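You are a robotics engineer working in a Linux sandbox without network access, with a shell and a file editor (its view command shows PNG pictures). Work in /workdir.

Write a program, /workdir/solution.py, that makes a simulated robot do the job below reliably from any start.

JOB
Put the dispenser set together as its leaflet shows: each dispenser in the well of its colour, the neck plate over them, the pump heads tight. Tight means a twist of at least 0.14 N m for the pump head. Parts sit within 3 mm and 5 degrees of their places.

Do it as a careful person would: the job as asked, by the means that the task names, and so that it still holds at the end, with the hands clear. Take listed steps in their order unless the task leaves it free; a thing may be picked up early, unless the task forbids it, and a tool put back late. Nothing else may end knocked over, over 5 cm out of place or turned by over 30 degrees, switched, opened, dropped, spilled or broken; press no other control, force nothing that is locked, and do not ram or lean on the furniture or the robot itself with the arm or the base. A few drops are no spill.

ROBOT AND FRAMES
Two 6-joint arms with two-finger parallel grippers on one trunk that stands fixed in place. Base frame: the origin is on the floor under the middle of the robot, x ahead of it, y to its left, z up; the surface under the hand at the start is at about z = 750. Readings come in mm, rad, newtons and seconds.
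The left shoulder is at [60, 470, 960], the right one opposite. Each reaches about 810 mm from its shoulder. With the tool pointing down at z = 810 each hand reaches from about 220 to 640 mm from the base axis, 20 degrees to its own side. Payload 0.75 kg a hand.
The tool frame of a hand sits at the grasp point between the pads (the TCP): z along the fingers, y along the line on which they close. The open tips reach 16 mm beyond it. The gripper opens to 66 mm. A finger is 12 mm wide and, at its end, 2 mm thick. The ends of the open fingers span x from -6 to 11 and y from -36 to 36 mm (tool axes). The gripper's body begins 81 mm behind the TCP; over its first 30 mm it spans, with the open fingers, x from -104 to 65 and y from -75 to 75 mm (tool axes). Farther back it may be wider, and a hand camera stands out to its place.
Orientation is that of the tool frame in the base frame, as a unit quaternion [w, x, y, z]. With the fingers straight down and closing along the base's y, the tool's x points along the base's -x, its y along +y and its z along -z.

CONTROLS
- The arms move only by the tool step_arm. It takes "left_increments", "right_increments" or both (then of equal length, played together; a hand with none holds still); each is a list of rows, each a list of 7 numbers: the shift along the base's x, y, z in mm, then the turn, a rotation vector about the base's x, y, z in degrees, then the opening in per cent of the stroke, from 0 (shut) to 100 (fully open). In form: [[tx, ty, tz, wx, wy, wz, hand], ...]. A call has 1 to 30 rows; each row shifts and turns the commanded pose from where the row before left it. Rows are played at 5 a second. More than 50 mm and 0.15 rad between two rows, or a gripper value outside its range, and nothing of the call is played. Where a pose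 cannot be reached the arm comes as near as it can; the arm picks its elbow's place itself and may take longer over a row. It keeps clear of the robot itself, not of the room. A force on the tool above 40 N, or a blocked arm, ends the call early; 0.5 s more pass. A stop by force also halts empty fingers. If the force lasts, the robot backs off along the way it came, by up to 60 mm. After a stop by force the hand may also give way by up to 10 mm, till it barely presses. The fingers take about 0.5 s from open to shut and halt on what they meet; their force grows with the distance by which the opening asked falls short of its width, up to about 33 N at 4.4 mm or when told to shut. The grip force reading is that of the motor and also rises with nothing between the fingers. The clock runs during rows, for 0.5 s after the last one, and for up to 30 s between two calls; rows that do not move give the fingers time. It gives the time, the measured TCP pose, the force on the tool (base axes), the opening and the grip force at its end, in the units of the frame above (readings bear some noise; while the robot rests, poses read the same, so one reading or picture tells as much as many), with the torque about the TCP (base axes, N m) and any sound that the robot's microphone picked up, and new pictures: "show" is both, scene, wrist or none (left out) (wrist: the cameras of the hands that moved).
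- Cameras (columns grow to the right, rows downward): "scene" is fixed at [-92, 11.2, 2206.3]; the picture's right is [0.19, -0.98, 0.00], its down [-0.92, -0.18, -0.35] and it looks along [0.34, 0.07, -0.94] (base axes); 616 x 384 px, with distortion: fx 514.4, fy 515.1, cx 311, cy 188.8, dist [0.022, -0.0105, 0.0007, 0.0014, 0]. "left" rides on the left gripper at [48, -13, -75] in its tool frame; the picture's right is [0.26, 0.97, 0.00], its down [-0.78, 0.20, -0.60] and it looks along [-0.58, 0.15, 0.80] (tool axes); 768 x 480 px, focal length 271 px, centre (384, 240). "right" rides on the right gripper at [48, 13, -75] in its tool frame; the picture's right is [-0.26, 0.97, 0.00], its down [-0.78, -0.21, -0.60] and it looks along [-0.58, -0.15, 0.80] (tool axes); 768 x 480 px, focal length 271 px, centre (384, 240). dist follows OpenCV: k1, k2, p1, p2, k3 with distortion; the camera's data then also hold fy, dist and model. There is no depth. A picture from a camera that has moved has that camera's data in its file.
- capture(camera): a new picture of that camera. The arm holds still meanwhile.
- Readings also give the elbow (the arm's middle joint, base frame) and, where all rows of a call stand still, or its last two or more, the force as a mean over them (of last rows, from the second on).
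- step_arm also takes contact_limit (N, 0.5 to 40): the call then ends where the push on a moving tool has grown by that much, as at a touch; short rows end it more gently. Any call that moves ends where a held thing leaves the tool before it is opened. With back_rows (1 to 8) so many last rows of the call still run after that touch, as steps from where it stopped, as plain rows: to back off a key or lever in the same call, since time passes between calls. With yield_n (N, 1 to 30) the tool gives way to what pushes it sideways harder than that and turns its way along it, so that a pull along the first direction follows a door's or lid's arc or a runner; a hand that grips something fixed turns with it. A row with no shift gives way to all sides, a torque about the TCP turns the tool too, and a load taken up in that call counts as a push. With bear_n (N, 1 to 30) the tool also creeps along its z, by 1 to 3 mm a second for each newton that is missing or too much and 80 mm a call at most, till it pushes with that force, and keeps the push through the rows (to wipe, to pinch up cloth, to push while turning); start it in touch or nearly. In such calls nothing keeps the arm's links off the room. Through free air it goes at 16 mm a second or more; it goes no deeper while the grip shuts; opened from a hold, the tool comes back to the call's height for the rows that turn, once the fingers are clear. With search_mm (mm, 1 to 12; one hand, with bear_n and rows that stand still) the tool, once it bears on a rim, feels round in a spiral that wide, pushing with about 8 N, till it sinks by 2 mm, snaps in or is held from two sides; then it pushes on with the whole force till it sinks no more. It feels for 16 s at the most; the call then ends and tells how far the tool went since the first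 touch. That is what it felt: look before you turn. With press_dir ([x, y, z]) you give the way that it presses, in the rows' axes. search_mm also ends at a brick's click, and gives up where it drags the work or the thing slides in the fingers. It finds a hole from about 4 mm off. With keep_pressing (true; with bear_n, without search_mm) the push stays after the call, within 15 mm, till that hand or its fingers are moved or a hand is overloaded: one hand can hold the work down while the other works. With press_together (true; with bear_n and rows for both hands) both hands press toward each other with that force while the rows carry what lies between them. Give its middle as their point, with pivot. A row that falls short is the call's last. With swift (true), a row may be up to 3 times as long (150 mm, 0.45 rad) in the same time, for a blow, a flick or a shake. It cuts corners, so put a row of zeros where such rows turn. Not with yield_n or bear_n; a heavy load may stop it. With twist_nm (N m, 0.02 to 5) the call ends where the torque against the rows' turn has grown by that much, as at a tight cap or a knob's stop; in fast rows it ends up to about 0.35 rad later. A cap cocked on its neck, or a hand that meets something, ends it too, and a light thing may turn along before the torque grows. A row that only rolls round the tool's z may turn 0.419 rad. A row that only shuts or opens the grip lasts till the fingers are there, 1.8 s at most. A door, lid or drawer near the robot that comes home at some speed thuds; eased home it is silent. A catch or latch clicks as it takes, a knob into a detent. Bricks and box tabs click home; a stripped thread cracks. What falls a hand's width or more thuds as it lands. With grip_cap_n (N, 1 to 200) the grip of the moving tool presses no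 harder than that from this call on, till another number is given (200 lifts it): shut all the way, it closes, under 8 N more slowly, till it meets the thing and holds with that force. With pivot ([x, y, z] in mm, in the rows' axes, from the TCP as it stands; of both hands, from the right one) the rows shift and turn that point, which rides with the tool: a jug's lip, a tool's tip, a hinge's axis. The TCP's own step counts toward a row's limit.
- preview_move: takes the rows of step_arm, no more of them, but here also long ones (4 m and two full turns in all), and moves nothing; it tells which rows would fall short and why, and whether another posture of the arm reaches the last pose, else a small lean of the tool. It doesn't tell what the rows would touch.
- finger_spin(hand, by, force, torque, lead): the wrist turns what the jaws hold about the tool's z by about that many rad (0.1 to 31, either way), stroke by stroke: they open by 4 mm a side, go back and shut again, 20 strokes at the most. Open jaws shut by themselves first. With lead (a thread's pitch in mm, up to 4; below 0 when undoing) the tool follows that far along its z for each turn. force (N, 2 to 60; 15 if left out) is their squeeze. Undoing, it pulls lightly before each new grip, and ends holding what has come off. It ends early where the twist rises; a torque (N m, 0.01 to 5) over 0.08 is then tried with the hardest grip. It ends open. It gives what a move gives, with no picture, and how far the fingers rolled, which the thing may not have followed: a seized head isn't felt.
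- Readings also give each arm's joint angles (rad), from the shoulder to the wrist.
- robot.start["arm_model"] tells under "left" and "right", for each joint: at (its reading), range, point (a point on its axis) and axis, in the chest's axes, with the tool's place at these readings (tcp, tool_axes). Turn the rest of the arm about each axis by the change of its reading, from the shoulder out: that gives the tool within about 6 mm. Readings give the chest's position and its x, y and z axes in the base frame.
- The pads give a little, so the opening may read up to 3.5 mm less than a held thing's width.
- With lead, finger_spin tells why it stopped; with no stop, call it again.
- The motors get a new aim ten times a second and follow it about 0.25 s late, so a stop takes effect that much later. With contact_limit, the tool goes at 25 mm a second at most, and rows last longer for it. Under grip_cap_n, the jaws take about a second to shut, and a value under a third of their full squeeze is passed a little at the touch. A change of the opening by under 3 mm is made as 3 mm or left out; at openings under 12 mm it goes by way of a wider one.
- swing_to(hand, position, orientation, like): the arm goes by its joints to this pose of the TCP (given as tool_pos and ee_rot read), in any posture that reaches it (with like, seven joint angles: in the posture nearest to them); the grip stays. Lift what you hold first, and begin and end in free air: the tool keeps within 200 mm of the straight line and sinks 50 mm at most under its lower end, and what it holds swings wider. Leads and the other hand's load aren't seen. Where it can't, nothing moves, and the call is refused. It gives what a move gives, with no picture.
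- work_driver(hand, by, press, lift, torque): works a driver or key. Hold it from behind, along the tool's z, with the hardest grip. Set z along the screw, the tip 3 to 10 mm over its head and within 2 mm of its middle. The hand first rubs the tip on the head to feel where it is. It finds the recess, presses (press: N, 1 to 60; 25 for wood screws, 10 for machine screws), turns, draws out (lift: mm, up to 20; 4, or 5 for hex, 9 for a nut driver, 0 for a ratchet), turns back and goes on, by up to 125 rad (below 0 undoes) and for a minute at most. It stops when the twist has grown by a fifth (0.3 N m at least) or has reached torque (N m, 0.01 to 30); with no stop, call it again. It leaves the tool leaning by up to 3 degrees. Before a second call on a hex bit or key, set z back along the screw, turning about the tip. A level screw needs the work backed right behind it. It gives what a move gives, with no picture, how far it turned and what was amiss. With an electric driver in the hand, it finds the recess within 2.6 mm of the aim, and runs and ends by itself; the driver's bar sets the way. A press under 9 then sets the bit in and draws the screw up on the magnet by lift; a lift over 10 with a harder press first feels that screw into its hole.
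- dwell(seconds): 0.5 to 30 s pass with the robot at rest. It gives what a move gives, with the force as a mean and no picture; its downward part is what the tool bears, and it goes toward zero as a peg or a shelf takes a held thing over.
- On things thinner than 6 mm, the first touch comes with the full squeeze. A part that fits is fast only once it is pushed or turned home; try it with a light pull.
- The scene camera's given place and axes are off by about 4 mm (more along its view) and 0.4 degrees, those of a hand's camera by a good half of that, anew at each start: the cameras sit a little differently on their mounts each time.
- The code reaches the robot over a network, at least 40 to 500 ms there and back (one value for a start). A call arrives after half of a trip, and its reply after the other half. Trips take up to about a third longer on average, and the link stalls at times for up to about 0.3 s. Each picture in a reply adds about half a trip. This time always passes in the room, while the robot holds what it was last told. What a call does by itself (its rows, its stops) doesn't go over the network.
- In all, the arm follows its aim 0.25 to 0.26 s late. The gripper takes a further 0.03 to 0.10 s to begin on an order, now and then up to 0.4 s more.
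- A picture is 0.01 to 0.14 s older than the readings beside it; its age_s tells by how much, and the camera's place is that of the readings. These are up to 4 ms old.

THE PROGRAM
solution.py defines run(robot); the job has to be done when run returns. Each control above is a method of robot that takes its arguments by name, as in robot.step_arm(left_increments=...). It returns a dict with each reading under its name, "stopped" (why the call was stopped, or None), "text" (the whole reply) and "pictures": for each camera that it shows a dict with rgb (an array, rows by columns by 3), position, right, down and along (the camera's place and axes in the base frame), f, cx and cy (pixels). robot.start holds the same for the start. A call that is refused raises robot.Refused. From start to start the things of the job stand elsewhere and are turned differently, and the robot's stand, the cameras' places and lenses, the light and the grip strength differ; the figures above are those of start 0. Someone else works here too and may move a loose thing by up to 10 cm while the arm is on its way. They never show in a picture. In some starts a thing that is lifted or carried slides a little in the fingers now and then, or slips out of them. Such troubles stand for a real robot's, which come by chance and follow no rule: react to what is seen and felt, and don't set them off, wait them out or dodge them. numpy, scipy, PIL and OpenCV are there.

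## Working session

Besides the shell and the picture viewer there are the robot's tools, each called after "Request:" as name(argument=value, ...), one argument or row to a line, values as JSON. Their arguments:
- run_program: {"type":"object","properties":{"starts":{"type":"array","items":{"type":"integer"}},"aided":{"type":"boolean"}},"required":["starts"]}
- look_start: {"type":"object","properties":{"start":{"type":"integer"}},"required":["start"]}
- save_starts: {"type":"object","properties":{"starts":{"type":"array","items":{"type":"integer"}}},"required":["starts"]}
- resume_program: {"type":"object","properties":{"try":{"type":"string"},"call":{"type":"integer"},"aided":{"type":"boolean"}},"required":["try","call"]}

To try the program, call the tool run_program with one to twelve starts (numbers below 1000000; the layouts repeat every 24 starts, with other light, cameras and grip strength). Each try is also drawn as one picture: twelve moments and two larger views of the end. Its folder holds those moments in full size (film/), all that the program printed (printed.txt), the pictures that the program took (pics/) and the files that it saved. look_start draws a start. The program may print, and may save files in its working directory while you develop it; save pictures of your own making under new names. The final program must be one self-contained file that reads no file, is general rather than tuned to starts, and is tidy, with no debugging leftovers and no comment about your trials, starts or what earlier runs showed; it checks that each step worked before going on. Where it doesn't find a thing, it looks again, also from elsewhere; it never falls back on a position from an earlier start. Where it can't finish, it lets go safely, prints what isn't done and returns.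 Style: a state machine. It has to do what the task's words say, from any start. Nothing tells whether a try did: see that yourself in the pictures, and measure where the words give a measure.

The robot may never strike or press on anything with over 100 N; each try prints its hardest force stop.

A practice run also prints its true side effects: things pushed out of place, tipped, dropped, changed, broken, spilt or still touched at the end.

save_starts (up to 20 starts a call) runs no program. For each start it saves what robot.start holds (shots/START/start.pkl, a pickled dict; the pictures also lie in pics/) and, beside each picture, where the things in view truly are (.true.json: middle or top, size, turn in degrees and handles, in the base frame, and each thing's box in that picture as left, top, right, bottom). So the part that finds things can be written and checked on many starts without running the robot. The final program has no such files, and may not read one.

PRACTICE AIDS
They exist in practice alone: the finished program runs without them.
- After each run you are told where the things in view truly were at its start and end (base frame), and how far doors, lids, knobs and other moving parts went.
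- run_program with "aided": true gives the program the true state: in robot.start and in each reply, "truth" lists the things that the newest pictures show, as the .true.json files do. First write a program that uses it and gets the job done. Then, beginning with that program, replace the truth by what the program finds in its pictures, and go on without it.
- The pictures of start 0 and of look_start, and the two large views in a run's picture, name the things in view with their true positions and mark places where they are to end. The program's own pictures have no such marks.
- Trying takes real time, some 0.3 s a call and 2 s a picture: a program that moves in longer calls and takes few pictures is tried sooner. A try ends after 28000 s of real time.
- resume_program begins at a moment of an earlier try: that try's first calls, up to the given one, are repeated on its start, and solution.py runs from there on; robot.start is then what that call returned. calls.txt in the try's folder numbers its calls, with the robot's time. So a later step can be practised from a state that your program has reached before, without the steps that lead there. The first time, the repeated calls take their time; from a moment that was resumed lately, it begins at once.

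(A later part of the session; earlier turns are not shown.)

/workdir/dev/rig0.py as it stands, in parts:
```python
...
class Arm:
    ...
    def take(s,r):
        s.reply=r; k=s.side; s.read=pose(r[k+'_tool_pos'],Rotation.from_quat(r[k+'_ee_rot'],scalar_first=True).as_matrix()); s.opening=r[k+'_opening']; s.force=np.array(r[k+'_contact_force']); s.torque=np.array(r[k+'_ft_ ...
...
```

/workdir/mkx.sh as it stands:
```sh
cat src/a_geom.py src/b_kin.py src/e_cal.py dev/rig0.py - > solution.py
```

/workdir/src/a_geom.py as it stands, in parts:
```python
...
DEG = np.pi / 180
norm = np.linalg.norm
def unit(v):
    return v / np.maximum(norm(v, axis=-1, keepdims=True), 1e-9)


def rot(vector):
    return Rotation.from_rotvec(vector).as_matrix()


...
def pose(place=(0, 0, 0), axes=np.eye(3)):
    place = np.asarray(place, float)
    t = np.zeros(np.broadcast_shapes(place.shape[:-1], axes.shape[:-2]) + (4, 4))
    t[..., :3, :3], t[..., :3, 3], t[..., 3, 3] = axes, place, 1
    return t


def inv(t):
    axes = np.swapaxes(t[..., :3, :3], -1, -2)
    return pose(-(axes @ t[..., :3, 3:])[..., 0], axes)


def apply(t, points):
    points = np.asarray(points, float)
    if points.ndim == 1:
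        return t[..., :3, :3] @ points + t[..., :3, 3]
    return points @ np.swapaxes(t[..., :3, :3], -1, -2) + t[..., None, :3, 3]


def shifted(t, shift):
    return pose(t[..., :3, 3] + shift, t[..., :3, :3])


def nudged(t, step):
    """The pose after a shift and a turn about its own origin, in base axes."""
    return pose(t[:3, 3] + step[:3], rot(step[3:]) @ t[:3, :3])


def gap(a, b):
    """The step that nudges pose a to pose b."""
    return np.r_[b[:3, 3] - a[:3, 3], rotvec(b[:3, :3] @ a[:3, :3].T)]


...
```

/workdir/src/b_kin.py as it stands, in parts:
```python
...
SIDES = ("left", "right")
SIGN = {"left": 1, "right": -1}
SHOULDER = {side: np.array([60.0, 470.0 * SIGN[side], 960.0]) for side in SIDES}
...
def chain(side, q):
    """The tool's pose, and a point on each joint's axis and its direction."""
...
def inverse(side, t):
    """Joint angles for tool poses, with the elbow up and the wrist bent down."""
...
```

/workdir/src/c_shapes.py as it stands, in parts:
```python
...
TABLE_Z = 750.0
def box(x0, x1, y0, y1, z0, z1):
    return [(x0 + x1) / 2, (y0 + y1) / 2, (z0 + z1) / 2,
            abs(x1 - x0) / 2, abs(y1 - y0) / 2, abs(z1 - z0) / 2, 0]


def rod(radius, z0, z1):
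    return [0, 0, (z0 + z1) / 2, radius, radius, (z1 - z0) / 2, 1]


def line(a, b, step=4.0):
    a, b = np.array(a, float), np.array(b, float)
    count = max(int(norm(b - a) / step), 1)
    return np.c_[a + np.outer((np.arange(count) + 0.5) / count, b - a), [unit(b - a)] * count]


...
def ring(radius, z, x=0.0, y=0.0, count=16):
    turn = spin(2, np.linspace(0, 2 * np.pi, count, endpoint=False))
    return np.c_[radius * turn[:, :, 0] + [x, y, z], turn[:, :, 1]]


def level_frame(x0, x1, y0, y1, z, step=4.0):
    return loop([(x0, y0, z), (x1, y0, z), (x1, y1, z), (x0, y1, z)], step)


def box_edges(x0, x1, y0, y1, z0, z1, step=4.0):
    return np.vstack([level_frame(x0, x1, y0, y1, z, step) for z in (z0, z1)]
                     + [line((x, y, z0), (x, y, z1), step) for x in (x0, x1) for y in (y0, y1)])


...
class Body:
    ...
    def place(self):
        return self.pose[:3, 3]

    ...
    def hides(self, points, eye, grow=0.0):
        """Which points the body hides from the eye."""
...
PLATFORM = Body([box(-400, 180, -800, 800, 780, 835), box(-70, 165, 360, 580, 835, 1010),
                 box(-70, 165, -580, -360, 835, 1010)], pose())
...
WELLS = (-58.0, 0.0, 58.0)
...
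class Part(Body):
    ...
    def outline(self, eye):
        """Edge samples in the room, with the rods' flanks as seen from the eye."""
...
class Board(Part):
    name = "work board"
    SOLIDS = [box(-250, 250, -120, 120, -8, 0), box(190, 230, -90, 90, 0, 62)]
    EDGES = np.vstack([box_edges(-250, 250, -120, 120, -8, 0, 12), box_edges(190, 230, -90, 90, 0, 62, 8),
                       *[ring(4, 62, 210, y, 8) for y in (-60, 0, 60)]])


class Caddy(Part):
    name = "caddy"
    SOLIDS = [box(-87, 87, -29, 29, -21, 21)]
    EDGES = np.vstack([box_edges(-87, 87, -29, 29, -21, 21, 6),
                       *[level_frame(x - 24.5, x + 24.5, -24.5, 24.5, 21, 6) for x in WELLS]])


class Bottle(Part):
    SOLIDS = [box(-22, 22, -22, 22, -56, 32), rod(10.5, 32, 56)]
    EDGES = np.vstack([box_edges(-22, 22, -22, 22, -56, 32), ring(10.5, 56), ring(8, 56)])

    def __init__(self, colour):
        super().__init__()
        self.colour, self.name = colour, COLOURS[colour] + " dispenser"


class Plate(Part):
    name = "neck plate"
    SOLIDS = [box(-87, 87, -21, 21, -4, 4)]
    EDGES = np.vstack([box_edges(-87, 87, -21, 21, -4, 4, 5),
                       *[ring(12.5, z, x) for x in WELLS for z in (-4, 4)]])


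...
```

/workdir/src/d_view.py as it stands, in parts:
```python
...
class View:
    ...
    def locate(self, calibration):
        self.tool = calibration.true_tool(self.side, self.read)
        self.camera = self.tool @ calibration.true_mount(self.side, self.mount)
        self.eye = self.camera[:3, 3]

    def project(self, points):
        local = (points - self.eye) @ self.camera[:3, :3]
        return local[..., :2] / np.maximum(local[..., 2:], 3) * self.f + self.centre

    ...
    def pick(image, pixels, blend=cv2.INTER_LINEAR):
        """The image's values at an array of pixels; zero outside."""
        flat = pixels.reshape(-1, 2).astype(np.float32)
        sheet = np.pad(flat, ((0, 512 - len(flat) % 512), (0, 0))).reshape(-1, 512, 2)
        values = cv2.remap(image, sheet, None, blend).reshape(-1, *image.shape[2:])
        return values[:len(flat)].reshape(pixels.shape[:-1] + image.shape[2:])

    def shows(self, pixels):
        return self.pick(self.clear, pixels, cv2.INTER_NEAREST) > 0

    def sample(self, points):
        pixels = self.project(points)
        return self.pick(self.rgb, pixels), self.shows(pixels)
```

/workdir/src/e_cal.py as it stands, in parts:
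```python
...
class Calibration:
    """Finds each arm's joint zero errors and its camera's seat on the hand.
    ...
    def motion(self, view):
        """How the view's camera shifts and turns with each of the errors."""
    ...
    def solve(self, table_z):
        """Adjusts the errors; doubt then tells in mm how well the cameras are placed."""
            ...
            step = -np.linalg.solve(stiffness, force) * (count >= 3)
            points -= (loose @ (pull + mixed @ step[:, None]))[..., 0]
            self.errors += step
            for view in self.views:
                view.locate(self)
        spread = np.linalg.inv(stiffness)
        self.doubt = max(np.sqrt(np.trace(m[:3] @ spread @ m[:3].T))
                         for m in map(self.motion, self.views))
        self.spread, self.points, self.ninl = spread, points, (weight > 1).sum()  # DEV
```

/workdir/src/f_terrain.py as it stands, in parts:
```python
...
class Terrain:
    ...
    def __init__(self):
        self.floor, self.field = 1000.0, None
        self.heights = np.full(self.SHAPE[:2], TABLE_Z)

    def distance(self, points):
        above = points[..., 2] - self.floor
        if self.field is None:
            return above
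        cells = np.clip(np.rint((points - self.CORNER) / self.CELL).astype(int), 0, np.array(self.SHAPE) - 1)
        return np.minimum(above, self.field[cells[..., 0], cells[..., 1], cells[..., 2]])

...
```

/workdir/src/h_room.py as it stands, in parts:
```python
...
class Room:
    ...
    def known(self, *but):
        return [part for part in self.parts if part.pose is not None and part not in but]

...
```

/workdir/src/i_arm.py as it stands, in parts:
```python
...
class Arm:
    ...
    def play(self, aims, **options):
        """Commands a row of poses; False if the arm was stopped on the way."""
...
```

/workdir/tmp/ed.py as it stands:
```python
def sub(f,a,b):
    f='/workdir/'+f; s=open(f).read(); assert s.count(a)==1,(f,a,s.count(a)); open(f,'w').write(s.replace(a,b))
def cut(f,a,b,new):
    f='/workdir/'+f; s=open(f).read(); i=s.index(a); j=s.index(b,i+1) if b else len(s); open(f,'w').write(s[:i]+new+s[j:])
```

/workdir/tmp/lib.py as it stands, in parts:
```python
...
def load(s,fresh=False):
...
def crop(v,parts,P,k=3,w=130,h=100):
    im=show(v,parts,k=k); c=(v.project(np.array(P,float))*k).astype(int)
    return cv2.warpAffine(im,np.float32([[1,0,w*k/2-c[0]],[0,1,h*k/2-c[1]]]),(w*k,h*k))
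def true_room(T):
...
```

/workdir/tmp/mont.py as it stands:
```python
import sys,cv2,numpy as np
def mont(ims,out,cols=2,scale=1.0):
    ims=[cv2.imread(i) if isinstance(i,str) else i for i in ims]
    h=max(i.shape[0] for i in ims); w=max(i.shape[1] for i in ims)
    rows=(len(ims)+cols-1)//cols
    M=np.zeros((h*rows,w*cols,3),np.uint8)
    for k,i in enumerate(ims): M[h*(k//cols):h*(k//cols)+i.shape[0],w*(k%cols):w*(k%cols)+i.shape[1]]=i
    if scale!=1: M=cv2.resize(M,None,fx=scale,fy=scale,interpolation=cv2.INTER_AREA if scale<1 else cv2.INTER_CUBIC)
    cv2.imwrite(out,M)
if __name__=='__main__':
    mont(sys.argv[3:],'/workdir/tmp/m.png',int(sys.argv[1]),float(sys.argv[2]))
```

View /workdir/tmp/m.png

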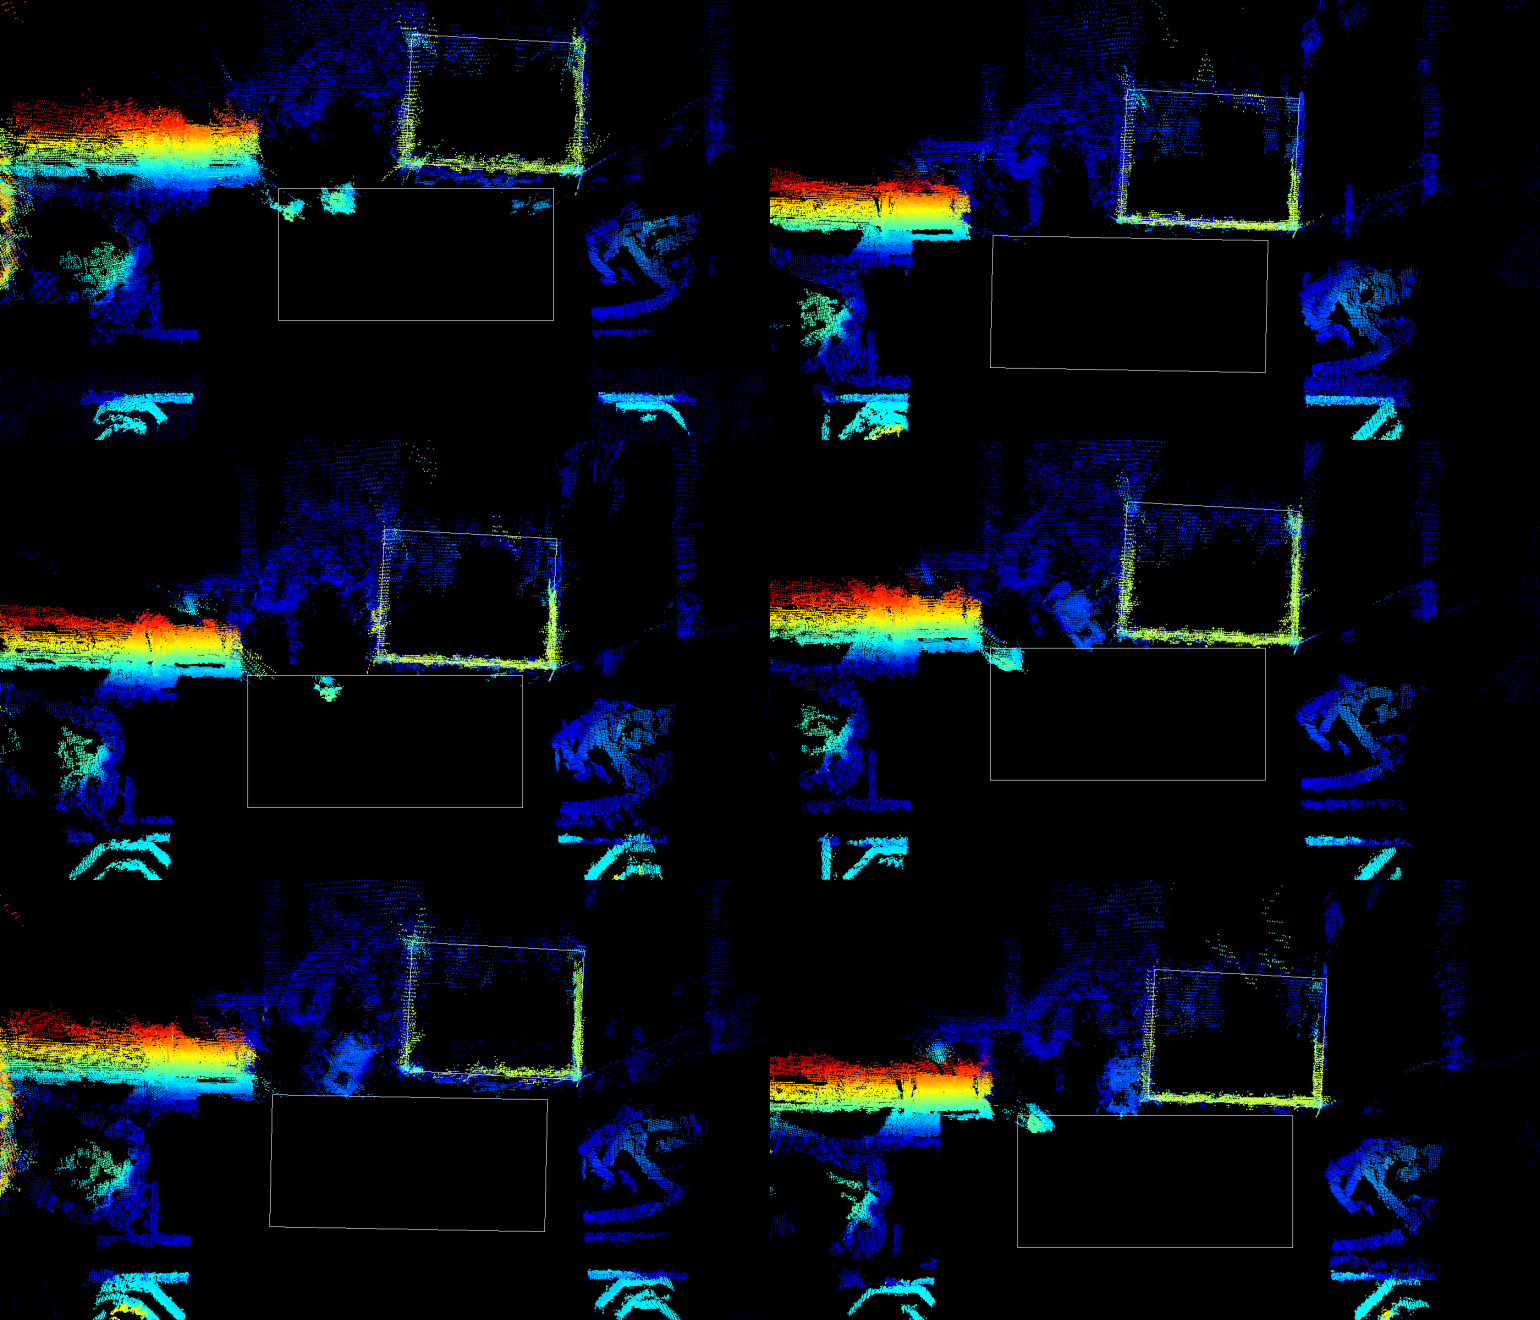

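```bash
cd /workdir && python3 - <<'E'
exec(open('tmp/ed.py').read())
s=open('src/f_terrain.py').read().rstrip()+'''

    def build(self, points, board, parts):
        """Maps the measured points that belong neither to the known parts nor to the robot."""
        foreign = (abs(apply(inv(board.pose), points))[:, :2] > board.extent[:2] + 8).any(1)
        foreign &= points[:, 2] > TABLE_Z + 18
        for body in [PLATFORM, *parts]:
            foreign &= body.distance(points) > 22
        edges = [corner + self.CELL * (np.arange(count + 1) - 0.5)
                 for corner, count in zip(self.CORNER, self.SHAPE)]
        counts = np.histogramdd(points[foreign], edges)[0]
        overhead = np.cumsum(counts[..., ::-1], 2)[..., ::-1]
        solid = (overhead >= 2) & (ndimage.uniform_filter(overhead, (3, 3, 1)) >= 1.5)
        solid[:, :10] = solid[:, -10:] = True
        self.field = self.CELL * ndimage.distance_transform_edt(~solid).astype(np.float32)
        self.floor = TABLE_Z


'''
open('src/f_terrain.py','w').write(s)
sub('src/f_terrain.py','''        self.heights = np.full(self.SHAPE[:2], TABLE_Z)
''','')
sub('src/f_terrain.py','-700.0','-717.0')
sub('src/e_cal.py','''        self.spread, self.points''','''        self.stiffness = stiffness / 4
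        self.spread, self.points''')
E
cat > src/g_fit.py <<'E'
# ------------------------------------------------- fitting shapes to edges


class Evidence:
    """The edges that pictures show near a part's outline.

    Each visible outline sample has a row in: offsets and weights of the edges
    across it (pixels, 0 to 1), and slopes of its place with the part's motion.
    """

    def __init__(self, part, views, bodies, reach):
        self.views, self.counts = [], []
        steps = np.arange(-reach - 2, reach + 2.1, 0.5)
        points, slopes, profiles = [np.zeros((0, 3))], [np.zeros((0, 3))], [np.zeros((0, len(steps), 3))]
        for view in views:
            spots, ways = part.outline(view.eye)
            seen = view.sees(spots, bodies) & ~part.hides(spots, view.eye, -0.2)
            spots, ways = spots[seen], ways[seen]
            pixels = view.project(spots)
            along = view.project(spots + ways) - pixels
            keep = norm(along, axis=1) > 0.3
            if keep.sum() < 5:
                continue
            spots, pixels, along = spots[keep], pixels[keep], unit(along[keep])
            across = along[:, ::-1] * [1, -1]
            combs = pixels[:, None] + steps[:, None] * across[:, None]
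            profiles.append(view.pick(view.rgb, combs + np.multiply.outer([-1, 0, 1], along[:, None])).mean(0))
            slopes.append(np.sum((view.project(spots[:, None] + np.eye(3)) - pixels[:, None]) * across[:, None], 2))
            points.append(spots)
            self.views.append(view)
            self.counts.append(len(spots))
        self.points, slopes = np.vstack(points), np.vstack(slopes)
        self.slopes = np.c_[slopes, np.cross(self.points - part.place, slopes)]
        profiles = np.vstack(profiles)
        strength = norm(profiles[:, 3:] - profiles[:, :-3], axis=2)
        before, at, after = strength[:, :-2], strength[:, 1:-1], strength[:, 2:]
        faint = 4 + 0.08 * profiles[:, 2:-3].mean(2)
        weights = np.where((at > before) & (at >= after), at ** 2 / (at ** 2 + faint ** 2), 0)
        offsets = steps[2:-3] + 0.25 + 0.25 * (after - before) / np.maximum(2 * at - before - after, 1e-3)
        order = np.argsort(-weights, axis=1)[:, :1 + reach // 2]
        self.weights, self.offsets = (np.take_along_axis(a, order, 1) for a in (weights, offsets))
        self.reach = reach

    def agreement(self, moves, width):
        """The share of the outline that lies on edges after each move of the part."""
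        ticks = np.arange(-4 * self.reach, 4 * self.reach + 1, dtype=np.float32) / 4
        table = np.zeros((len(self.points), len(ticks)), np.float32)
        for weight, offset in zip(np.float32(self.weights.T), np.float32(self.offsets.T)):
            table = np.maximum(table, weight[:, None] * (1 - ((ticks - offset[:, None]) / (2 * width)) ** 2))
        table[:, [0, -1]] = 0
        columns = np.clip(np.float32(4 * moves) @ np.float32(self.slopes.T) + len(ticks) / 2, 0, len(ticks) - 1)
        return table.take(columns.astype(np.int32) + len(ticks) * np.arange(len(table))).sum(1) / (len(table) + 5)

    def pulls(self, move, width):
        """Each sample's distance from its likeliest edge after a move, and the trust in that."""
        misses = self.offsets - (self.slopes @ move)[:, None]
        trust = self.weights * np.exp(-0.5 * (misses / width) ** 2)
        return misses[np.arange(len(misses)), trust.argmax(1)], trust.max(1)


def freedom(shift, turn, lift=None, lean=None):
    """How far a part may be off, as rows of moves in base axes."""
    return np.diag([shift, shift, lift or shift, *np.array([lean or turn, lean or turn, turn]) * DEG])


def fit(part, views, bodies, play, rounds=(2.0, 1.0)):
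    """Moves the part to where its outline meets the edges; gives the share that does."""
    random, start = np.random.default_rng(0), part.pose
    for width in rounds:
        evidence = Evidence(part, views, bodies, int(6 * width))
        moves = random.normal(size=(500, len(play))) @ play * (width / rounds[0]) ** 1.5
        moves[0] = 0
        for blur in (1, 1, 0.7, 0.5):
            best = moves[np.argsort(-evidence.agreement(moves, width * blur), kind="stable")[:16]]
            moves = np.vstack([best, np.repeat(best[:8], 25, 0)
                               + random.normal(0, 0.17, (200, 16)) @ (best - best.mean(0))])
        part.pose = nudged(part.pose, best[0])
    prior = np.linalg.inv(play.T @ play + freedom(0.2, 0.2) ** 2)
    for width in (1.0, 0.7):
        evidence, move = Evidence(part, views, bodies, 3), np.zeros(6)
        for _ in range(5):
            miss, trust = evidence.pulls(move, width)
            weighted = evidence.slopes.T * trust
            move += np.linalg.solve(weighted @ evidence.slopes + prior,
                                    weighted @ miss - prior @ (gap(start, part.pose) + move))
        part.pose = nudged(part.pose, move)
    return evidence.agreement(move[None], 0.7)[0]


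def recalibrate(calibration, parts, views, bodies):
    """Adjusts the arms' errors together with the poses of parts that already fit."""
    before = calibration.errors.copy()
    for width in (1.5, 1.0, 0.7, 0.6):
        stiffness = calibration.stiffness.copy()
        force = stiffness @ (before - calibration.errors)
        answers = []
        for part in parts:
            evidence = Evidence(part, views, [b for b in bodies if b is not part], 4)
            if len(evidence.views) < 2:
                continue
            miss, trust = evidence.pulls(np.zeros(6), width)
            eyes, motions = (np.repeat(values, evidence.counts, 0) for values in
                             zip(*[(view.eye, calibration.motion(view)) for view in evidence.views]))
            shifts = evidence.slopes[:, :3]
            by_error = -(np.c_[shifts, np.cross(evidence.points - eyes, shifts)][:, None] @ motions)[:, 0]
            table = np.c_[evidence.slopes, by_error, miss]
            sums = 0.3 * (table.T * trust) @ table
            answer = np.linalg.solve(sums[:6, :6] + np.linalg.inv(freedom(3, 3) ** 2), sums[:6, 6:])
            rest = sums[6:, 6:] - sums[6:, :6] @ answer
            stiffness += rest[:-1, :-1]
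            force += rest[:-1, -1]
            answers.append((part, answer))
        step = np.linalg.solve(stiffness, force)
        calibration.errors += step
        for part, answer in answers:
            part.pose = nudged(part.pose, answer @ np.r_[-step, 1])
        for view in views:
            view.locate(calibration)
    calibration.stiffness = stiffness


E
python3 - <<'E'
exec(open('/workdir/tmp/ed.py').read())
sub('src/d_view.py','''    def sample(self''','''    def sees(self, points, bodies):
        """Which points lie in the picture, hidden neither by the bodies nor by the other arm."""
        seen = self.shows(self.project(points))
        if seen.any():
            middle = points.mean(0)
            way, size = unit(self.eye - middle), norm(points - middle, axis=1).max()
            for body in [*bodies, *self.screens]:
                if norm(np.cross(body.place - middle, way)) < size + norm(body.extent):
                    seen[seen] = ~body.hides(points[seen], self.eye, 1.0 if body in self.screens else -1.0)
        return seen

    def sample(self''')
E
cat > tmp/x.py <<'E'
exec(open('tmp/lib.py').read())
ims=[]
for s in (24,29,35):
    cal,views,T=load(s); room=true_room(T); t=time.time()
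    if s==35: room.bottles[0].pose=None
    P={p:p.pose for p in room.known()}
    for p in P:
        p.pose=nudged(p.pose,np.random.normal(size=6)@freedom(3,3,1,1)); q=fit(p,views,room.known(p),freedom(4,4,2,2)); print(p.name[:5],round(q,2),gap(P[p],p.pose)[:3].round(1),end=' ')
    print(time.time()-t); t=time.time(); e=cal.errors.copy()
    recalibrate(cal,list(P),views,list(P)); print(time.time()-t,((cal.errors-e)*np.tile([57]*6+[1]*3+[57]*3,2)).round(1))
    for p in P: q=fit(p,views,room.known(p),freedom(4,4),()); print(p.name[:5],round(q,2),(gap(P[p],p.pose)*[1,1,1,57,57,57]).round(1),end=' ')
    print()
    if s==24:
      for p in (room.caddy,room.plate,room.bottles[1],room.board):
        c=p.place if p is not room.board else apply(p.pose,[210,-60,50])
        vs=sorted([v for v in views if v.sees(c[None]+[[0,0,0],[15,15,0],[-15,-15,0]],[]).all()],key=lambda v:norm(v.eye-c))[:3]
        ims+=[crop(v,room.known(),c,3,170,100) for v in vs]
mont(ims,'tmp/m.png',3)
E
python3 tmp/x.py
```

```text
work  0.69 [ 0.   6.9 -2. ] caddy 0.66 [ 0.1  2.1 -0.6] teal  0.59 [ 0.8  1.9 -1.7] orang 0.57 [-0.1  1.9 -1. ] purpl 0.58 [ 0.2  2.3 -1.3] neck  0.84 [-0.1  2.1 -0.6] 2.2316854000091553
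1.603231430053711 [ 0.  0.  0.  0. -0.  0. -0.  0. -0.  0.  0. -0. -0. -0.  0. -0. -0. -0. -0. -0.  0.  0.  0.  0.]
work  0.7 [ 0.1  6.9 -2.  -0.2  0.2  0. ] caddy 0.66 [ 0.2  2.2 -0.6  0.1  0.1  0.1] teal  0.59 [ 0.9  2.1 -1.8  0.3 -0.6 -1.8] orang 0.57 [-0.   2.  -1.   0.2  0.1 -0.3] purpl 0.58 [ 0.3  2.4 -1.4  0.6 -0.2 -0.6] neck  0.85 [ 0.   2.2 -0.7  0.3 -0.4  0.1] 
work  0.64 [0.8 4.  0.1] caddy 0.65 [ 0.8 -1.   1.3] teal  0.64 [ 1.  -0.4  0.3] orang 0.64 [ 1.2 -1.1  0.1] purpl 0.6 [ 1.4 -0.9  0.4] neck  0.8 [ 1.  -0.8  0. ] 2.465851306915283
2.0704824924468994 [ 0.  -0.   0.   0.  -0.   0.   0.   0.1 -0.   0.  -0.   0.  -0.  -0.   0.  -0.  -0.  -0.   0.  -0.  -0.  -0.   0.   0. ]
work  0.64 [ 0.9  3.9 -0.  -0.4  0.1 -0.1] caddy 0.65 [ 1.  -1.   1.3 -0.3 -0.3  0.2] teal  0.64 [ 1.1 -0.4  0.3  0.4 -0.3  0.3] orang 0.63 [ 1.3 -1.   0.1  0.3 -0.4  0.9] purpl 0.6 [ 1.5 -0.9  0.4  0.3 -0.6  0.6] neck  0.8 [ 1.1 -0.8 -0.  -0.3 -0.3  0.3] 
work  0.47 [ 0.4  3.  -1.3] caddy 0.6 [0.3 4.  1.1] orang 0.55 [-1.9  5.2  0.2] purpl 0.57 [-2.3  3.7  0.6] neck  0.79 [0.3 2.3 1. ] 1.9386274814605713
1.6061866283416748 [ 0. -0.  0.  0. -0.  0. -0.  0.  0.  0.  0. -0. -0. -0.  0.  0. -0. -0.  0.  0. -0.  0.  0.  0.]
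work  0.47 [ 0.5  3.  -1.1  0.3  0.2  0.8] caddy 0.6 [ 0.4  4.   1.2 -0.1 -0.   0.7] orang 0.55 [-1.8  5.3  0.3  0.6 -0.5  2.9] purpl 0.57 [-2.2  3.7  0.7  0.4 -0.2  0.6] neck  0.79 [ 0.4  2.3  1.1  0.2 -0.1  0.5] 
```

View /workdir/tmp/m.png

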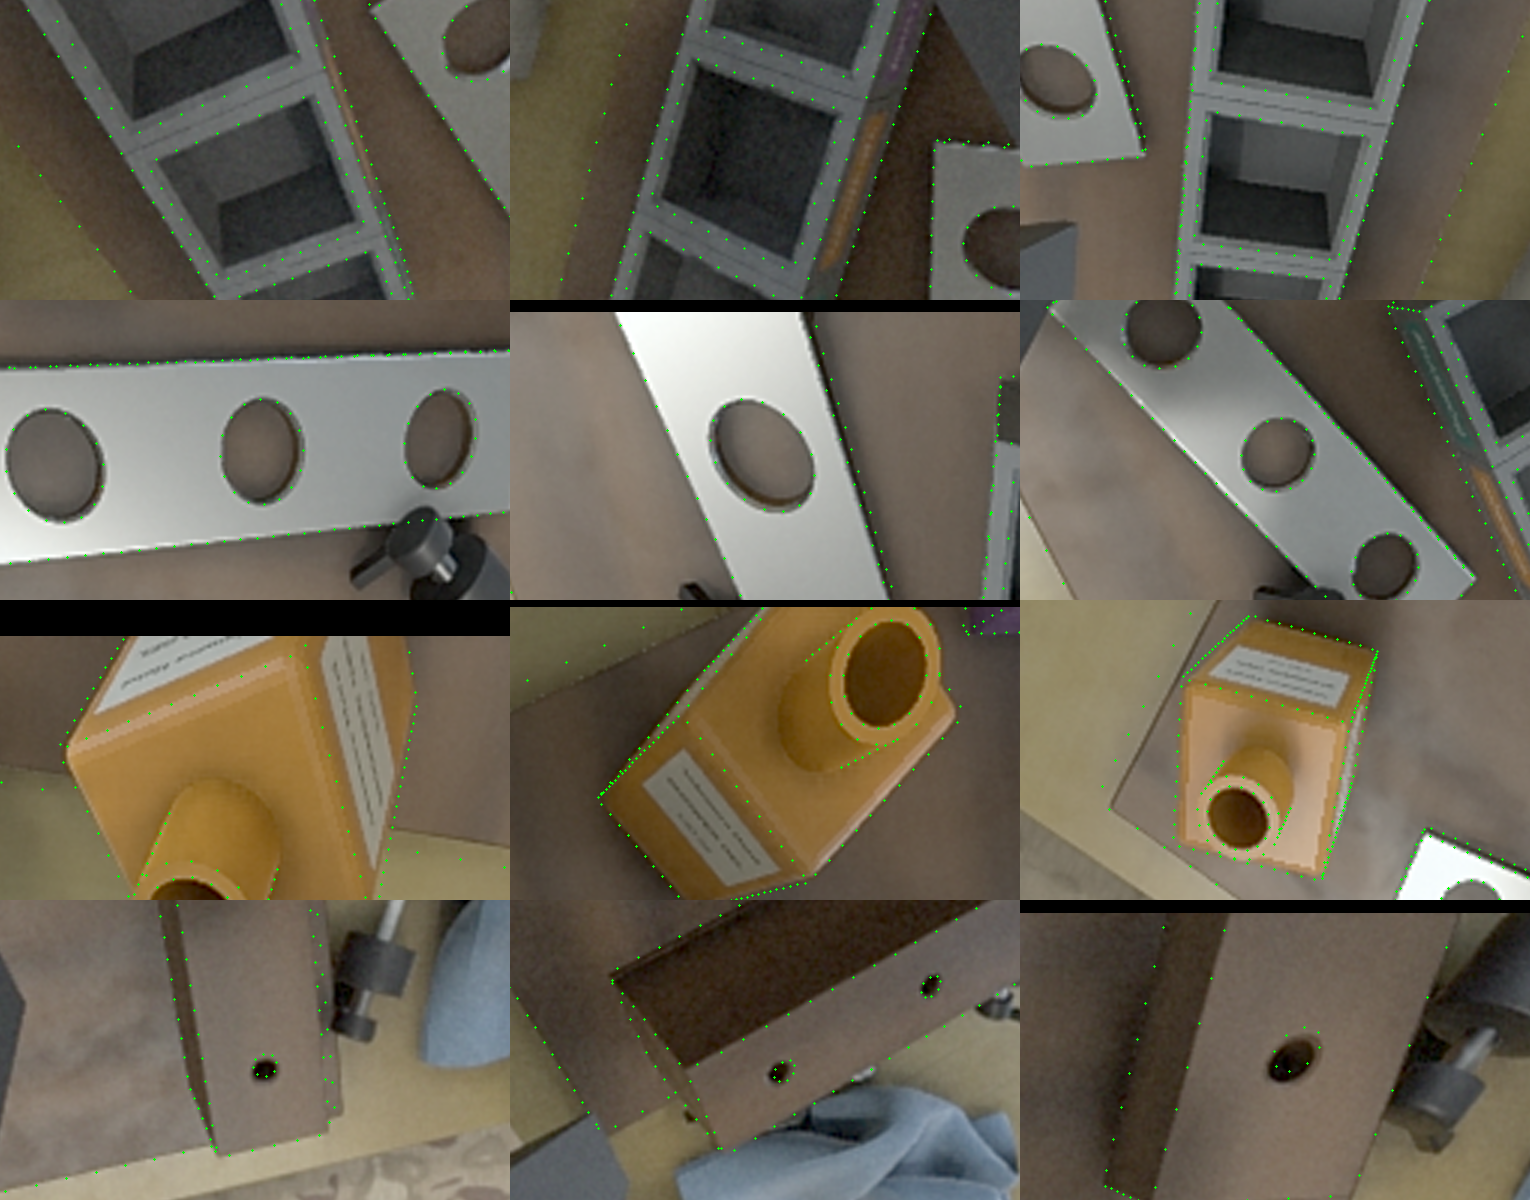

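```bash
cd /workdir && cat > tmp/dims.py <<'E'
exec(open('/workdir/tmp/lib.py').read())
def tune(items,make,x0,names):
    x=np.array(x0,float)
    def setp(p,x): S,E=make(*x); p.solids=np.array(S,float); p.EDGES=E
    for it in range(2):
        for p,vs,b in items: setp(p,x); fit(p,vs,b,freedom(2,2),(1.,))
        for k in range(len(x)):
            D=np.arange(-1.5,1.6,.5)*(2 if it==0 else .8); sc=[]
            for d in D:
                y=x.copy(); y[k]+=d; s=0
                for p,vs,b in items: setp(p,y); s+=Evidence(p,vs,b,3).agreement(np.zeros((1,6)),.7)[0]
                sc.append(s/len(items))
            j=int(np.clip(np.argmax(sc),1,5)); a,c,e=sc[j-1:j+2]; x[k]+=D[j]+(D[1]-D[0])*np.clip(.5*(e-a)/max(2*c-a-e,1e-6),-1,1)
    print(dict(zip(names.split(),x.round(2).tolist())),round(max(sc),3))
def near(vs,c,n=8): return sorted([v for v in vs if v.sees(c[None]+[[0,0,0],[15,15,0],[-15,-15,0]],[]).all()],key=lambda v:norm(v.eye-c))[:n]
if __name__=='__main__':
  I={k:[] for k in 'cpbB'}
  for s in (24,29,32):
    cal,views,T=load(s); room=true_room(T)
    for b in room.bottles:
        if b.place[2]<800: b.pose=None
    for p in room.known(): fit(p,views,room.known(p),freedom(4,4,2,2))
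    for k,p in [('c',room.caddy),('p',room.plate),('B',room.board)]+[('b',b) for b in room.bottles if b.pose is not None]: I[k].append((p,views[::2] if k=='B' else near(views,p.place),room.known(p)))
  tune(I['c'],lambda L,W,H,w,d:([box(-L,L,-W,W,21-H,21)],np.vstack([box_edges(-L,L,-W,W,21-H,21),*[level_frame(x-w,x+w,-w,w,21) for x in (-d,0,d)]])),[87,29,42,23,58],'L W H well pitch')
  tune(I['p'],lambda L,W,H,r,d:([box(-L,L,-W,W,4-H,4)],np.vstack([box_edges(-L,L,-W,W,4-H,4),*[ring(r,4,x) for x in (-d,0,d)]])),[87,21,8,12.5,58],'L W H r pitch')
  tune(I['b'],lambda W,b,t,R,r:([box(-W,W,-W,W,b,t),rod(R,t,56)],np.vstack([box_edges(-W,W,-W,W,b,t),ring(R,56),ring(r,56)])),[22,-56,32,10.5,8],'W bottom shoulder R r')
  tune(I['B'],lambda a,b,w,h,c:([box(-250,250,-120,120,-8,0),box(a,b,-w,w,0,h)],np.vstack([box_edges(-250,250,-120,120,-8,0,12),box_edges(a,b,-w,w,0,h,8),*[ring(4,h,c,y,8) for y in (-60,0,60)]])),[185,225,90,62,205],'a b w h c')
E
time python3 tmp/dims.py
```

```text
{'L': 87.05, 'W': 29.03, 'H': 45.51, 'well': 22.42, 'pitch': 57.83} 0.839
{'L': 86.74, 'W': 20.9, 'H': 11.56, 'r': 12.5, 'pitch': 57.98} 0.868
{'W': 21.36, 'bottom': -55.46, 'shoulder': 30.65, 'R': 10.44, 'r': 7.71} 0.719
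{'a': 185.26, 'b': 224.9, 'w': 89.73, 'h': 61.91, 'c': 204.96} 0.738
real	0m40.892s
user	0m46.981s
sys	0m0.653s
```

```bash
cd /workdir && python3 - <<'E'
exec(open('/workdir/tmp/ed.py').read())
f='src/c_shapes.py'
sub(f,'box(190, 230, -90','box(185, 225, -90'); sub(f,'box_edges(190, 230, -90','box_edges(185, 225, -90'); sub(f,'ring(4, 62, 210, y, 8)','ring(4, 62, 205, y, 8)')
sub(f,'''    SOLIDS = [box(-22, 22, -22, 22, -56, 32), rod(10.5, 32, 56)]
    EDGES = np.vstack([box_edges(-22, 22, -22, 22, -56, 32), ring(10.5, 56), ring(8, 56)])''','''    SOLIDS = [box(-21.4, 21.4, -21.4, 21.4, -55.5, 30.7), rod(10.5, 31, 56)]
    EDGES = np.vstack([box_edges(-21.4, 21.4, -21.4, 21.4, -55.5, 30.7), ring(10.5, 56), ring(7.8, 56)])''')
sub(f,'''5),
                       *[ring(12.5, z, x) for x in WELLS for z in (-4, 4)]])''','''5), *[ring(12.5, 4, x) for x in WELLS]])''')
E
cat > tmp/x.py <<'E'
__name__='x'; exec(open('tmp/dims.py').read())
I=[]
for s in (24,29,32,30):
    cal,views,T=load(s); room=true_room(T); p=room.caddy; fit(p,views,[],freedom(4,4,2,2)); I.append((p,near(views,p.place),room.known(p)))
def mk(w,z):
    return [box(-87,87,-29,29,-21,z),box(-87,87,-29,-25,z,21),box(-87,87,25,29,z,21)],np.vstack([box_edges(-87,87,-29,29,-21,21),*[level_frame(x-w,x+w,-w,w,z) for x in WELLS]])
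tune(I,mk,[22.6,18],'w z')
ims=[]
for p,vs,b in I[1:]:
    ims+=[crop(v,[],p.place,5,100,70) for v in vs[:2]]
mont(ims,'tmp/m.png',3)
E
python3 tmp/x.py
```

```text
{'w': 22.55, 'z': 18.66} 0.85
```

View /workdir/tmp/m.png

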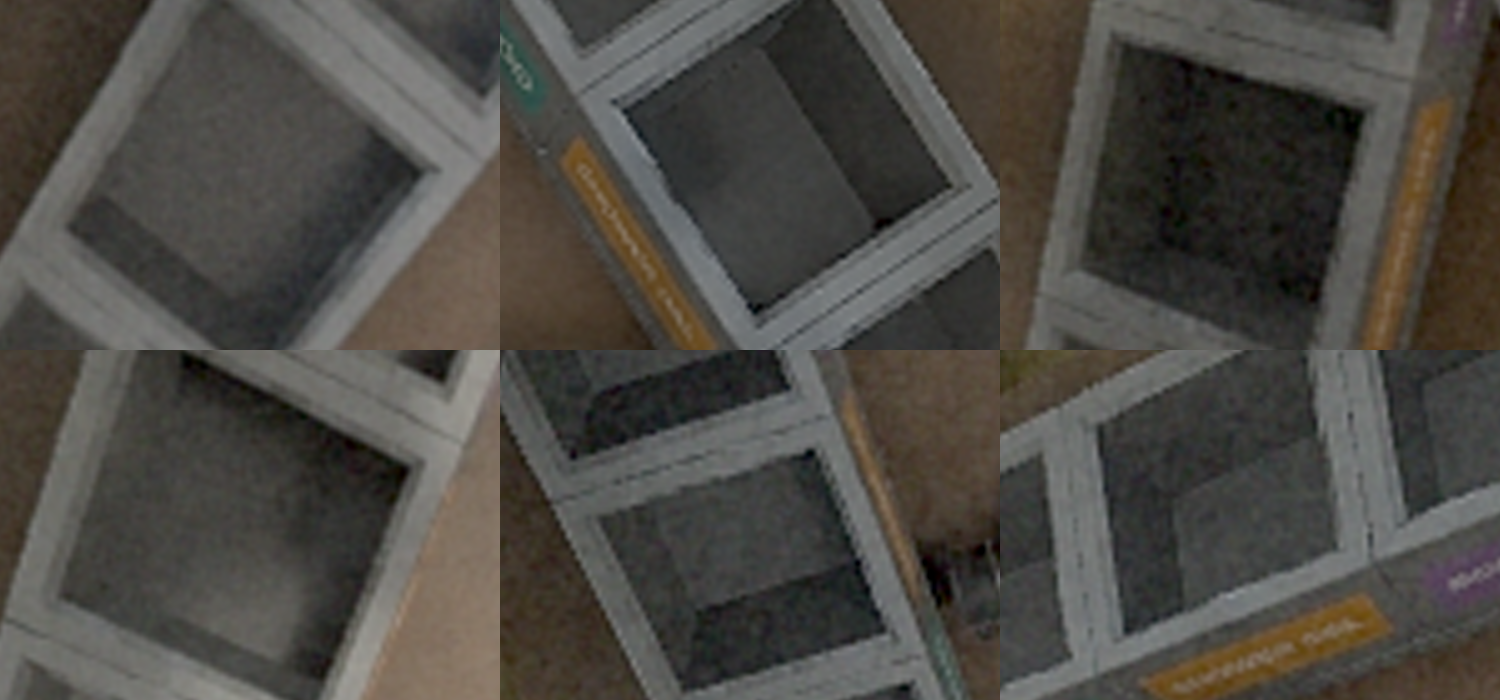

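```bash
cd /workdir && python3 - <<'E'
exec(open('/workdir/tmp/ed.py').read())
f='src/c_shapes.py'
sub(f,'SOLIDS = [box(-87, 87, -29, 29, -21, 21)]','SOLIDS = [box(-87, 87, -29, 29, -21, 18.6), box(-87, 87, -29, -25, 18, 21), box(-87, 87, 25, 29, 18, 21)]')
sub(f,'level_frame(x - 24.5, x + 24.5, -24.5, 24.5, 21, 6)','level_frame(x - 22.5, x + 22.5, -22.5, 22.5, 18.6, 6)')
E
cat > tmp/ext.py <<'E'
exec(open('/workdir/tmp/lib.py').read())
class Ext(Calibration):
    # per arm: 12 base + 5 gravity + 6 base pose + 6 gain + 4 link
    N=33
    def __init__(s,c): s.errors=np.r_[c.errors[:12],np.zeros(21),c.errors[12:],np.zeros(21)]
    def of(s,side): return s.errors.reshape(2,-1)[SIDES.index(side)]
    def true_mount(s,side,m): return nudged(m,s.of(side)[6:12])
    def true_tool(s,side,read):
        e=s.of(side); q=inverse(side,read); t,P,A=chain(side,q)
        com=[(P[1]+P[2])/2,(P[2]+P[3])/2,P[3]+80*t[:3,2]]; m=[.8,.75,.9]
        tq=np.array([sum(m[k]*np.cross(com[k]-P[j],-Z*9.8e-3)@A[j] for k in range([0,0,1,2,2][j],3)) for j in range(1,5)])
        q2=q+e[:6]+np.r_[0,tq*e[12:16],0]+e[23:29]*(q-[-.8*SIGN[side],.3,1.3,0,1.4,0])
        t,P,A=chain(side,q2); t=shifted(t,unit(P[2]-P[1])*e[29]+A[3]*e[30]+A[4]*e[31]+A[1]*e[32])
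        B=pose(SHOULDER[side]+e[17:20],rot(e[20:23]))@pose(-SHOULDER[side]); return B@t
    def motion(s,v):
        if getattr(v,'mo',None) is not None: return v.mo
        J=np.zeros((6,2*s.N)); k0=SIDES.index(v.side)*s.N
        for k in range(k0,k0+s.N):
            s.errors[k]+=1e-4; J[:,k]=gap(v.camera,s.true_tool(v.side,v.read)@s.true_mount(v.side,v.mount))/1e-4; s.errors[k]-=1e-4
        v.mo=J; return J
def score(parts,views):
    E=[Evidence(p,views,[q for q in parts if q is not p],3) for p in parts]; return sum(e.agreement(np.zeros((1,6)),.5)[0]*len(e.points) for e in E)/sum(len(e.points) for e in E)
if __name__=='__main__':
 for s in map(int,sys.argv[1:]):
  cal,views,T=load(s); room=true_room(T)
  for b in room.bottles:
    if b.place[2]<800: b.pose=None
  P={p:p.pose for p in room.known()}; parts=list(P)
  for p in P: fit(p,views,room.known(p),freedom(4,4,2,2))
  P1={p:p.pose for p in P}; print(s,'sift',round(score(parts,views),3),np.mean([gap(P[p],p.pose)[:3] for p in P],0))
  for name,idx,sg in [('base',[],0),('grav',range(12,16),.02),('mount',range(17,23),[3,3,3,.01,.01,.01]),('gain',range(23,29),.02),('link',range(29,33),3)]:
    x=Ext(cal); pr=np.r_[Calibration.PRIOR[:12],np.full(21,1e-7)]; pr[list(idx)]=sg; x.stiffness=np.diag(np.tile(pr,2)**-2.)
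    for p in P: p.pose=P1[p]
    for v in views: v.locate(x)
    for i in range(2): S=x.stiffness; recalibrate(x,parts,views,parts); x.stiffness=S
    print(' ',name,round(score(parts,views),3),np.mean([gap(P[p],p.pose)[:3] for p in P],0),(x.errors.reshape(2,-1)[:,list(idx)]/sg).ravel() if idx else ((x.errors.reshape(2,-1)[:,:12]-cal.errors.reshape(2,12))*([57]*6+[1]*3+[57]*3)).ravel().round(1))
E
OMP_NUM_THREADS=1 python3 tmp/ext.py 35 29 > tmp/o1 & OMP_NUM_THREADS=1 python3 tmp/ext.py 24 30 > tmp/o2; wait; cat tmp/o1 tmp/o2
```

```text
35 sift 0.63 [-0.76  3.49  0.75]
  base 0.641 [-0.4   3.52  0.87] [ 0.1 -0.1  0.  -0.  -0.   0.  -0.1  0.3  0.1  0.   0.   0.  -0.  -0.1  0.1  0.  -0.1 -0.   0.2  0.1 -0.2  0.  -0.   0. ]
  grav 0.648 [-0.32  2.85  0.35] [-0.01  0.06  0.06  0.04  0.01 -0.14 -0.01  0.05]
  mount 0.65 [-0.66  3.63  0.63] [ 0.07  0.03 -0.14  0.4   0.15  0.   -0.08 -0.1   0.14 -0.18 -0.16  0.01]
  gain 0.652 [-0.95  3.54  0.93] [ 0.14 -0.    0.01 -0.   -0.01  0.01  0.09  0.12  0.08  0.01  0.08 -0.  ]
  link 0.648 [-0.88  3.35  1.3 ] [ 0.05  0.02  0.01 -0.43 -0.15 -0.17  0.29 -0.21]
29 sift 0.657 [ 0.95 -1.    0.61]
  base 0.681 [ 1.74 -0.73  0.21] [ 0.1  0.2 -0.1  0.  -0.   0.1  0.   0.6 -0.5  0.1  0.  -0.  -0.  -0.1  0.1 -0.  -0.1 -0.   0.2 -0.2  0.2 -0.  -0.   0. ]
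  grav 0.686 [ 1.52 -1.17  0.44] [-0.    0.02 -0.09 -0.08  0.01 -0.05  0.26  0.11]
  mount 0.697 [ 1.13 -0.79  0.66] [ 0.02  0.29  0.07  0.17 -0.46 -0.05 -0.1  -0.35 -0.1   0.02  0.54 -0.01]
  gain 0.691 [ 1.18 -1.62  1.15] [ 0.04  0.05  0.06  0.11  0.08  0.01  0.16  0.2   0.07 -0.07  0.05  0.  ]
  link 0.683 [ 1.71 -0.64  0.31] [-0.03 -0.13 -0.    0.12 -0.02 -0.05 -0.15 -0.1 ]
24 sift 0.68 [-0.03  1.97 -0.9 ]
  base 0.695 [ 0.43  2.19 -1.  ] [ 0.  -0.   0.1  0.  -0.1  0.  -0.3  0.2 -0.1  0.   0.  -0.  -0.  -0.   0.  -0.  -0.   0.  -0.2 -0.   0.1 -0.   0.  -0. ]
  grav 0.697 [ 0.37  2.3  -1.38] [ 0.   -0.05  0.11  0.11 -0.   -0.08 -0.06  0.07]
  mount 0.703 [ 0.2   2.14 -0.95] [-0.01  0.08 -0.02  0.11  0.3   0.03 -0.08 -0.16  0.02 -0.24 -0.29  0.03]
  gain 0.703 [-0.06  3.33 -0.83] [ 0.18  0.12  0.03 -0.03  0.01 -0.01  0.03  0.03  0.06  0.09  0.06  0.01]
  link 0.697 [ 0.52  1.9  -1.1 ] [-0.04  0.18  0.06  0.05  0.09 -0.22  0.04 -0.13]
30 sift 0.688 [-5.59 -2.35 -2.07]
  base 0.7 [-5.23 -2.26 -1.86] [ 0.  -0.1  0.1  0.  -0.   0.   0.1  0.2 -0.1  0.  -0.   0.  -0.   0.1 -0.1 -0.   0.1  0.  -0.2 -0.1 -0.3  0.   0.   0. ]
  grav 0.708 [-5.31 -1.66 -1.82] [ 0.02 -0.11  0.17  0.19 -0.01  0.05  0.03 -0.1 ]
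  mount 0.712 [-5.55 -2.42 -1.6 ] [ 0.01  0.28  0.01  0.13 -0.19 -0.07 -0.02 -0.25 -0.18 -0.44  0.32  0.01]
  gain 0.711 [-5.85 -2.09 -1.84] [ 0.12  0.14  0.04  0.    0.02 -0.01  0.18  0.14  0.14 -0.05  0.05 -0.01]
  link 0.705 [-5.72 -1.76 -1.43] [-0.24 -0.2  -0.25  0.26  0.    0.08  0.12  0.1 ]
```

```bash
cd /workdir; cat > tmp/x.py <<'E'
exec(open('tmp/lib.py').read())
ims=[]
for s in (24,26,29,30,32,35):
    cal,views,T=load(s); room=true_room(T)
    for b in room.bottles:
        if b.place[2]<800: b.pose=None
    for p in room.known(): fit(p,views,room.known(p),freedom(4,4,2,2))
    wb={k:np.median([np.median(v.rgb[v.clear==0][::7],0)/np.median(v.rgb[v.clear==0][::7]) for v in views if v.side==k],0) for k in SIDES}; print(s,wb)
    im=np.zeros((400,400,3),'u1'); cv2.line(im,(200,0),(200,400),(60,60,60)); cv2.line(im,(0,130),(400,130),(60,60,60))
    G=[(apply(room.board.pose,np.random.uniform([-250,-120,0],[250,120,0],(200,3))),(60,80,130)),(apply(room.board.pose,np.random.uniform([-420,-120,-8],[-260,60,-8],(100,3))),(0,200,200)),(apply(room.board.pose,np.random.uniform([185,-80,5],[185,80,55],(60,3))),(0,0,255)),(apply(room.caddy.pose,np.random.uniform([-80,29,-15],[80,29,15],(30,3))),(160,160,160))]
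    C=[(200,200,0),(0,130,255),(255,0,160)]
    for b in room.bottles:
        if b.pose is not None: G.append((apply(b.pose,np.vstack([ring(16,31)[:,:3],level_frame(-21.5,21.5,-21.5,21.5,-45,10)[:,:3]])),C[b.colour]))
    for i in range(3): G.append((apply(room.caddy.pose,np.random.uniform([WELLS[i]-18,-29,-4],[WELLS[i]+18,-29,4],(6,3))),(255,255,255)))
    for P,c in G:
        for v in views:
            k=v.sample(P[v.sees(P,room.known())])[0]/wb[v.side]+8
            if len(k): u=np.log(k[:,0]/k[:,1]); w=np.log(k[:,2]/k[:,1]); im[np.clip(130-w*130,0,399).astype(int),np.clip(200+u*130,0,399).astype(int)]=c
    ims.append(cv2.dilate(im,np.ones((2,2))))
mont(ims,'tmp/m.png',3)
E
python3 tmp/x.py
```

```text
24 {'left': array([0.96, 1.04, 1.04], dtype=float32), 'right': array([0.97, 1.02, 1.02], dtype=float32)}
26 {'left': array([0.97, 1.  , 1.  ], dtype=float32), 'right': array([0.97, 1.  , 1.03], dtype=float32)}
29 {'left': array([0.97, 1.03, 1.  ], dtype=float32), 'right': array([1.03, 1.03, 0.94], dtype=float32)}
30 {'left': array([1.06, 1.  , 0.92], dtype=float32), 'right': array([1.02, 1.03, 0.97], dtype=float32)}
32 {'left': array([1.06, 1.03, 0.89], dtype=float32), 'right': array([1.07, 1.04, 0.9 ], dtype=float32)}
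35 {'left': array([0.97, 1.  , 1.03], dtype=float32), 'right': array([1.  , 1.  , 1.03], dtype=float32)}
```

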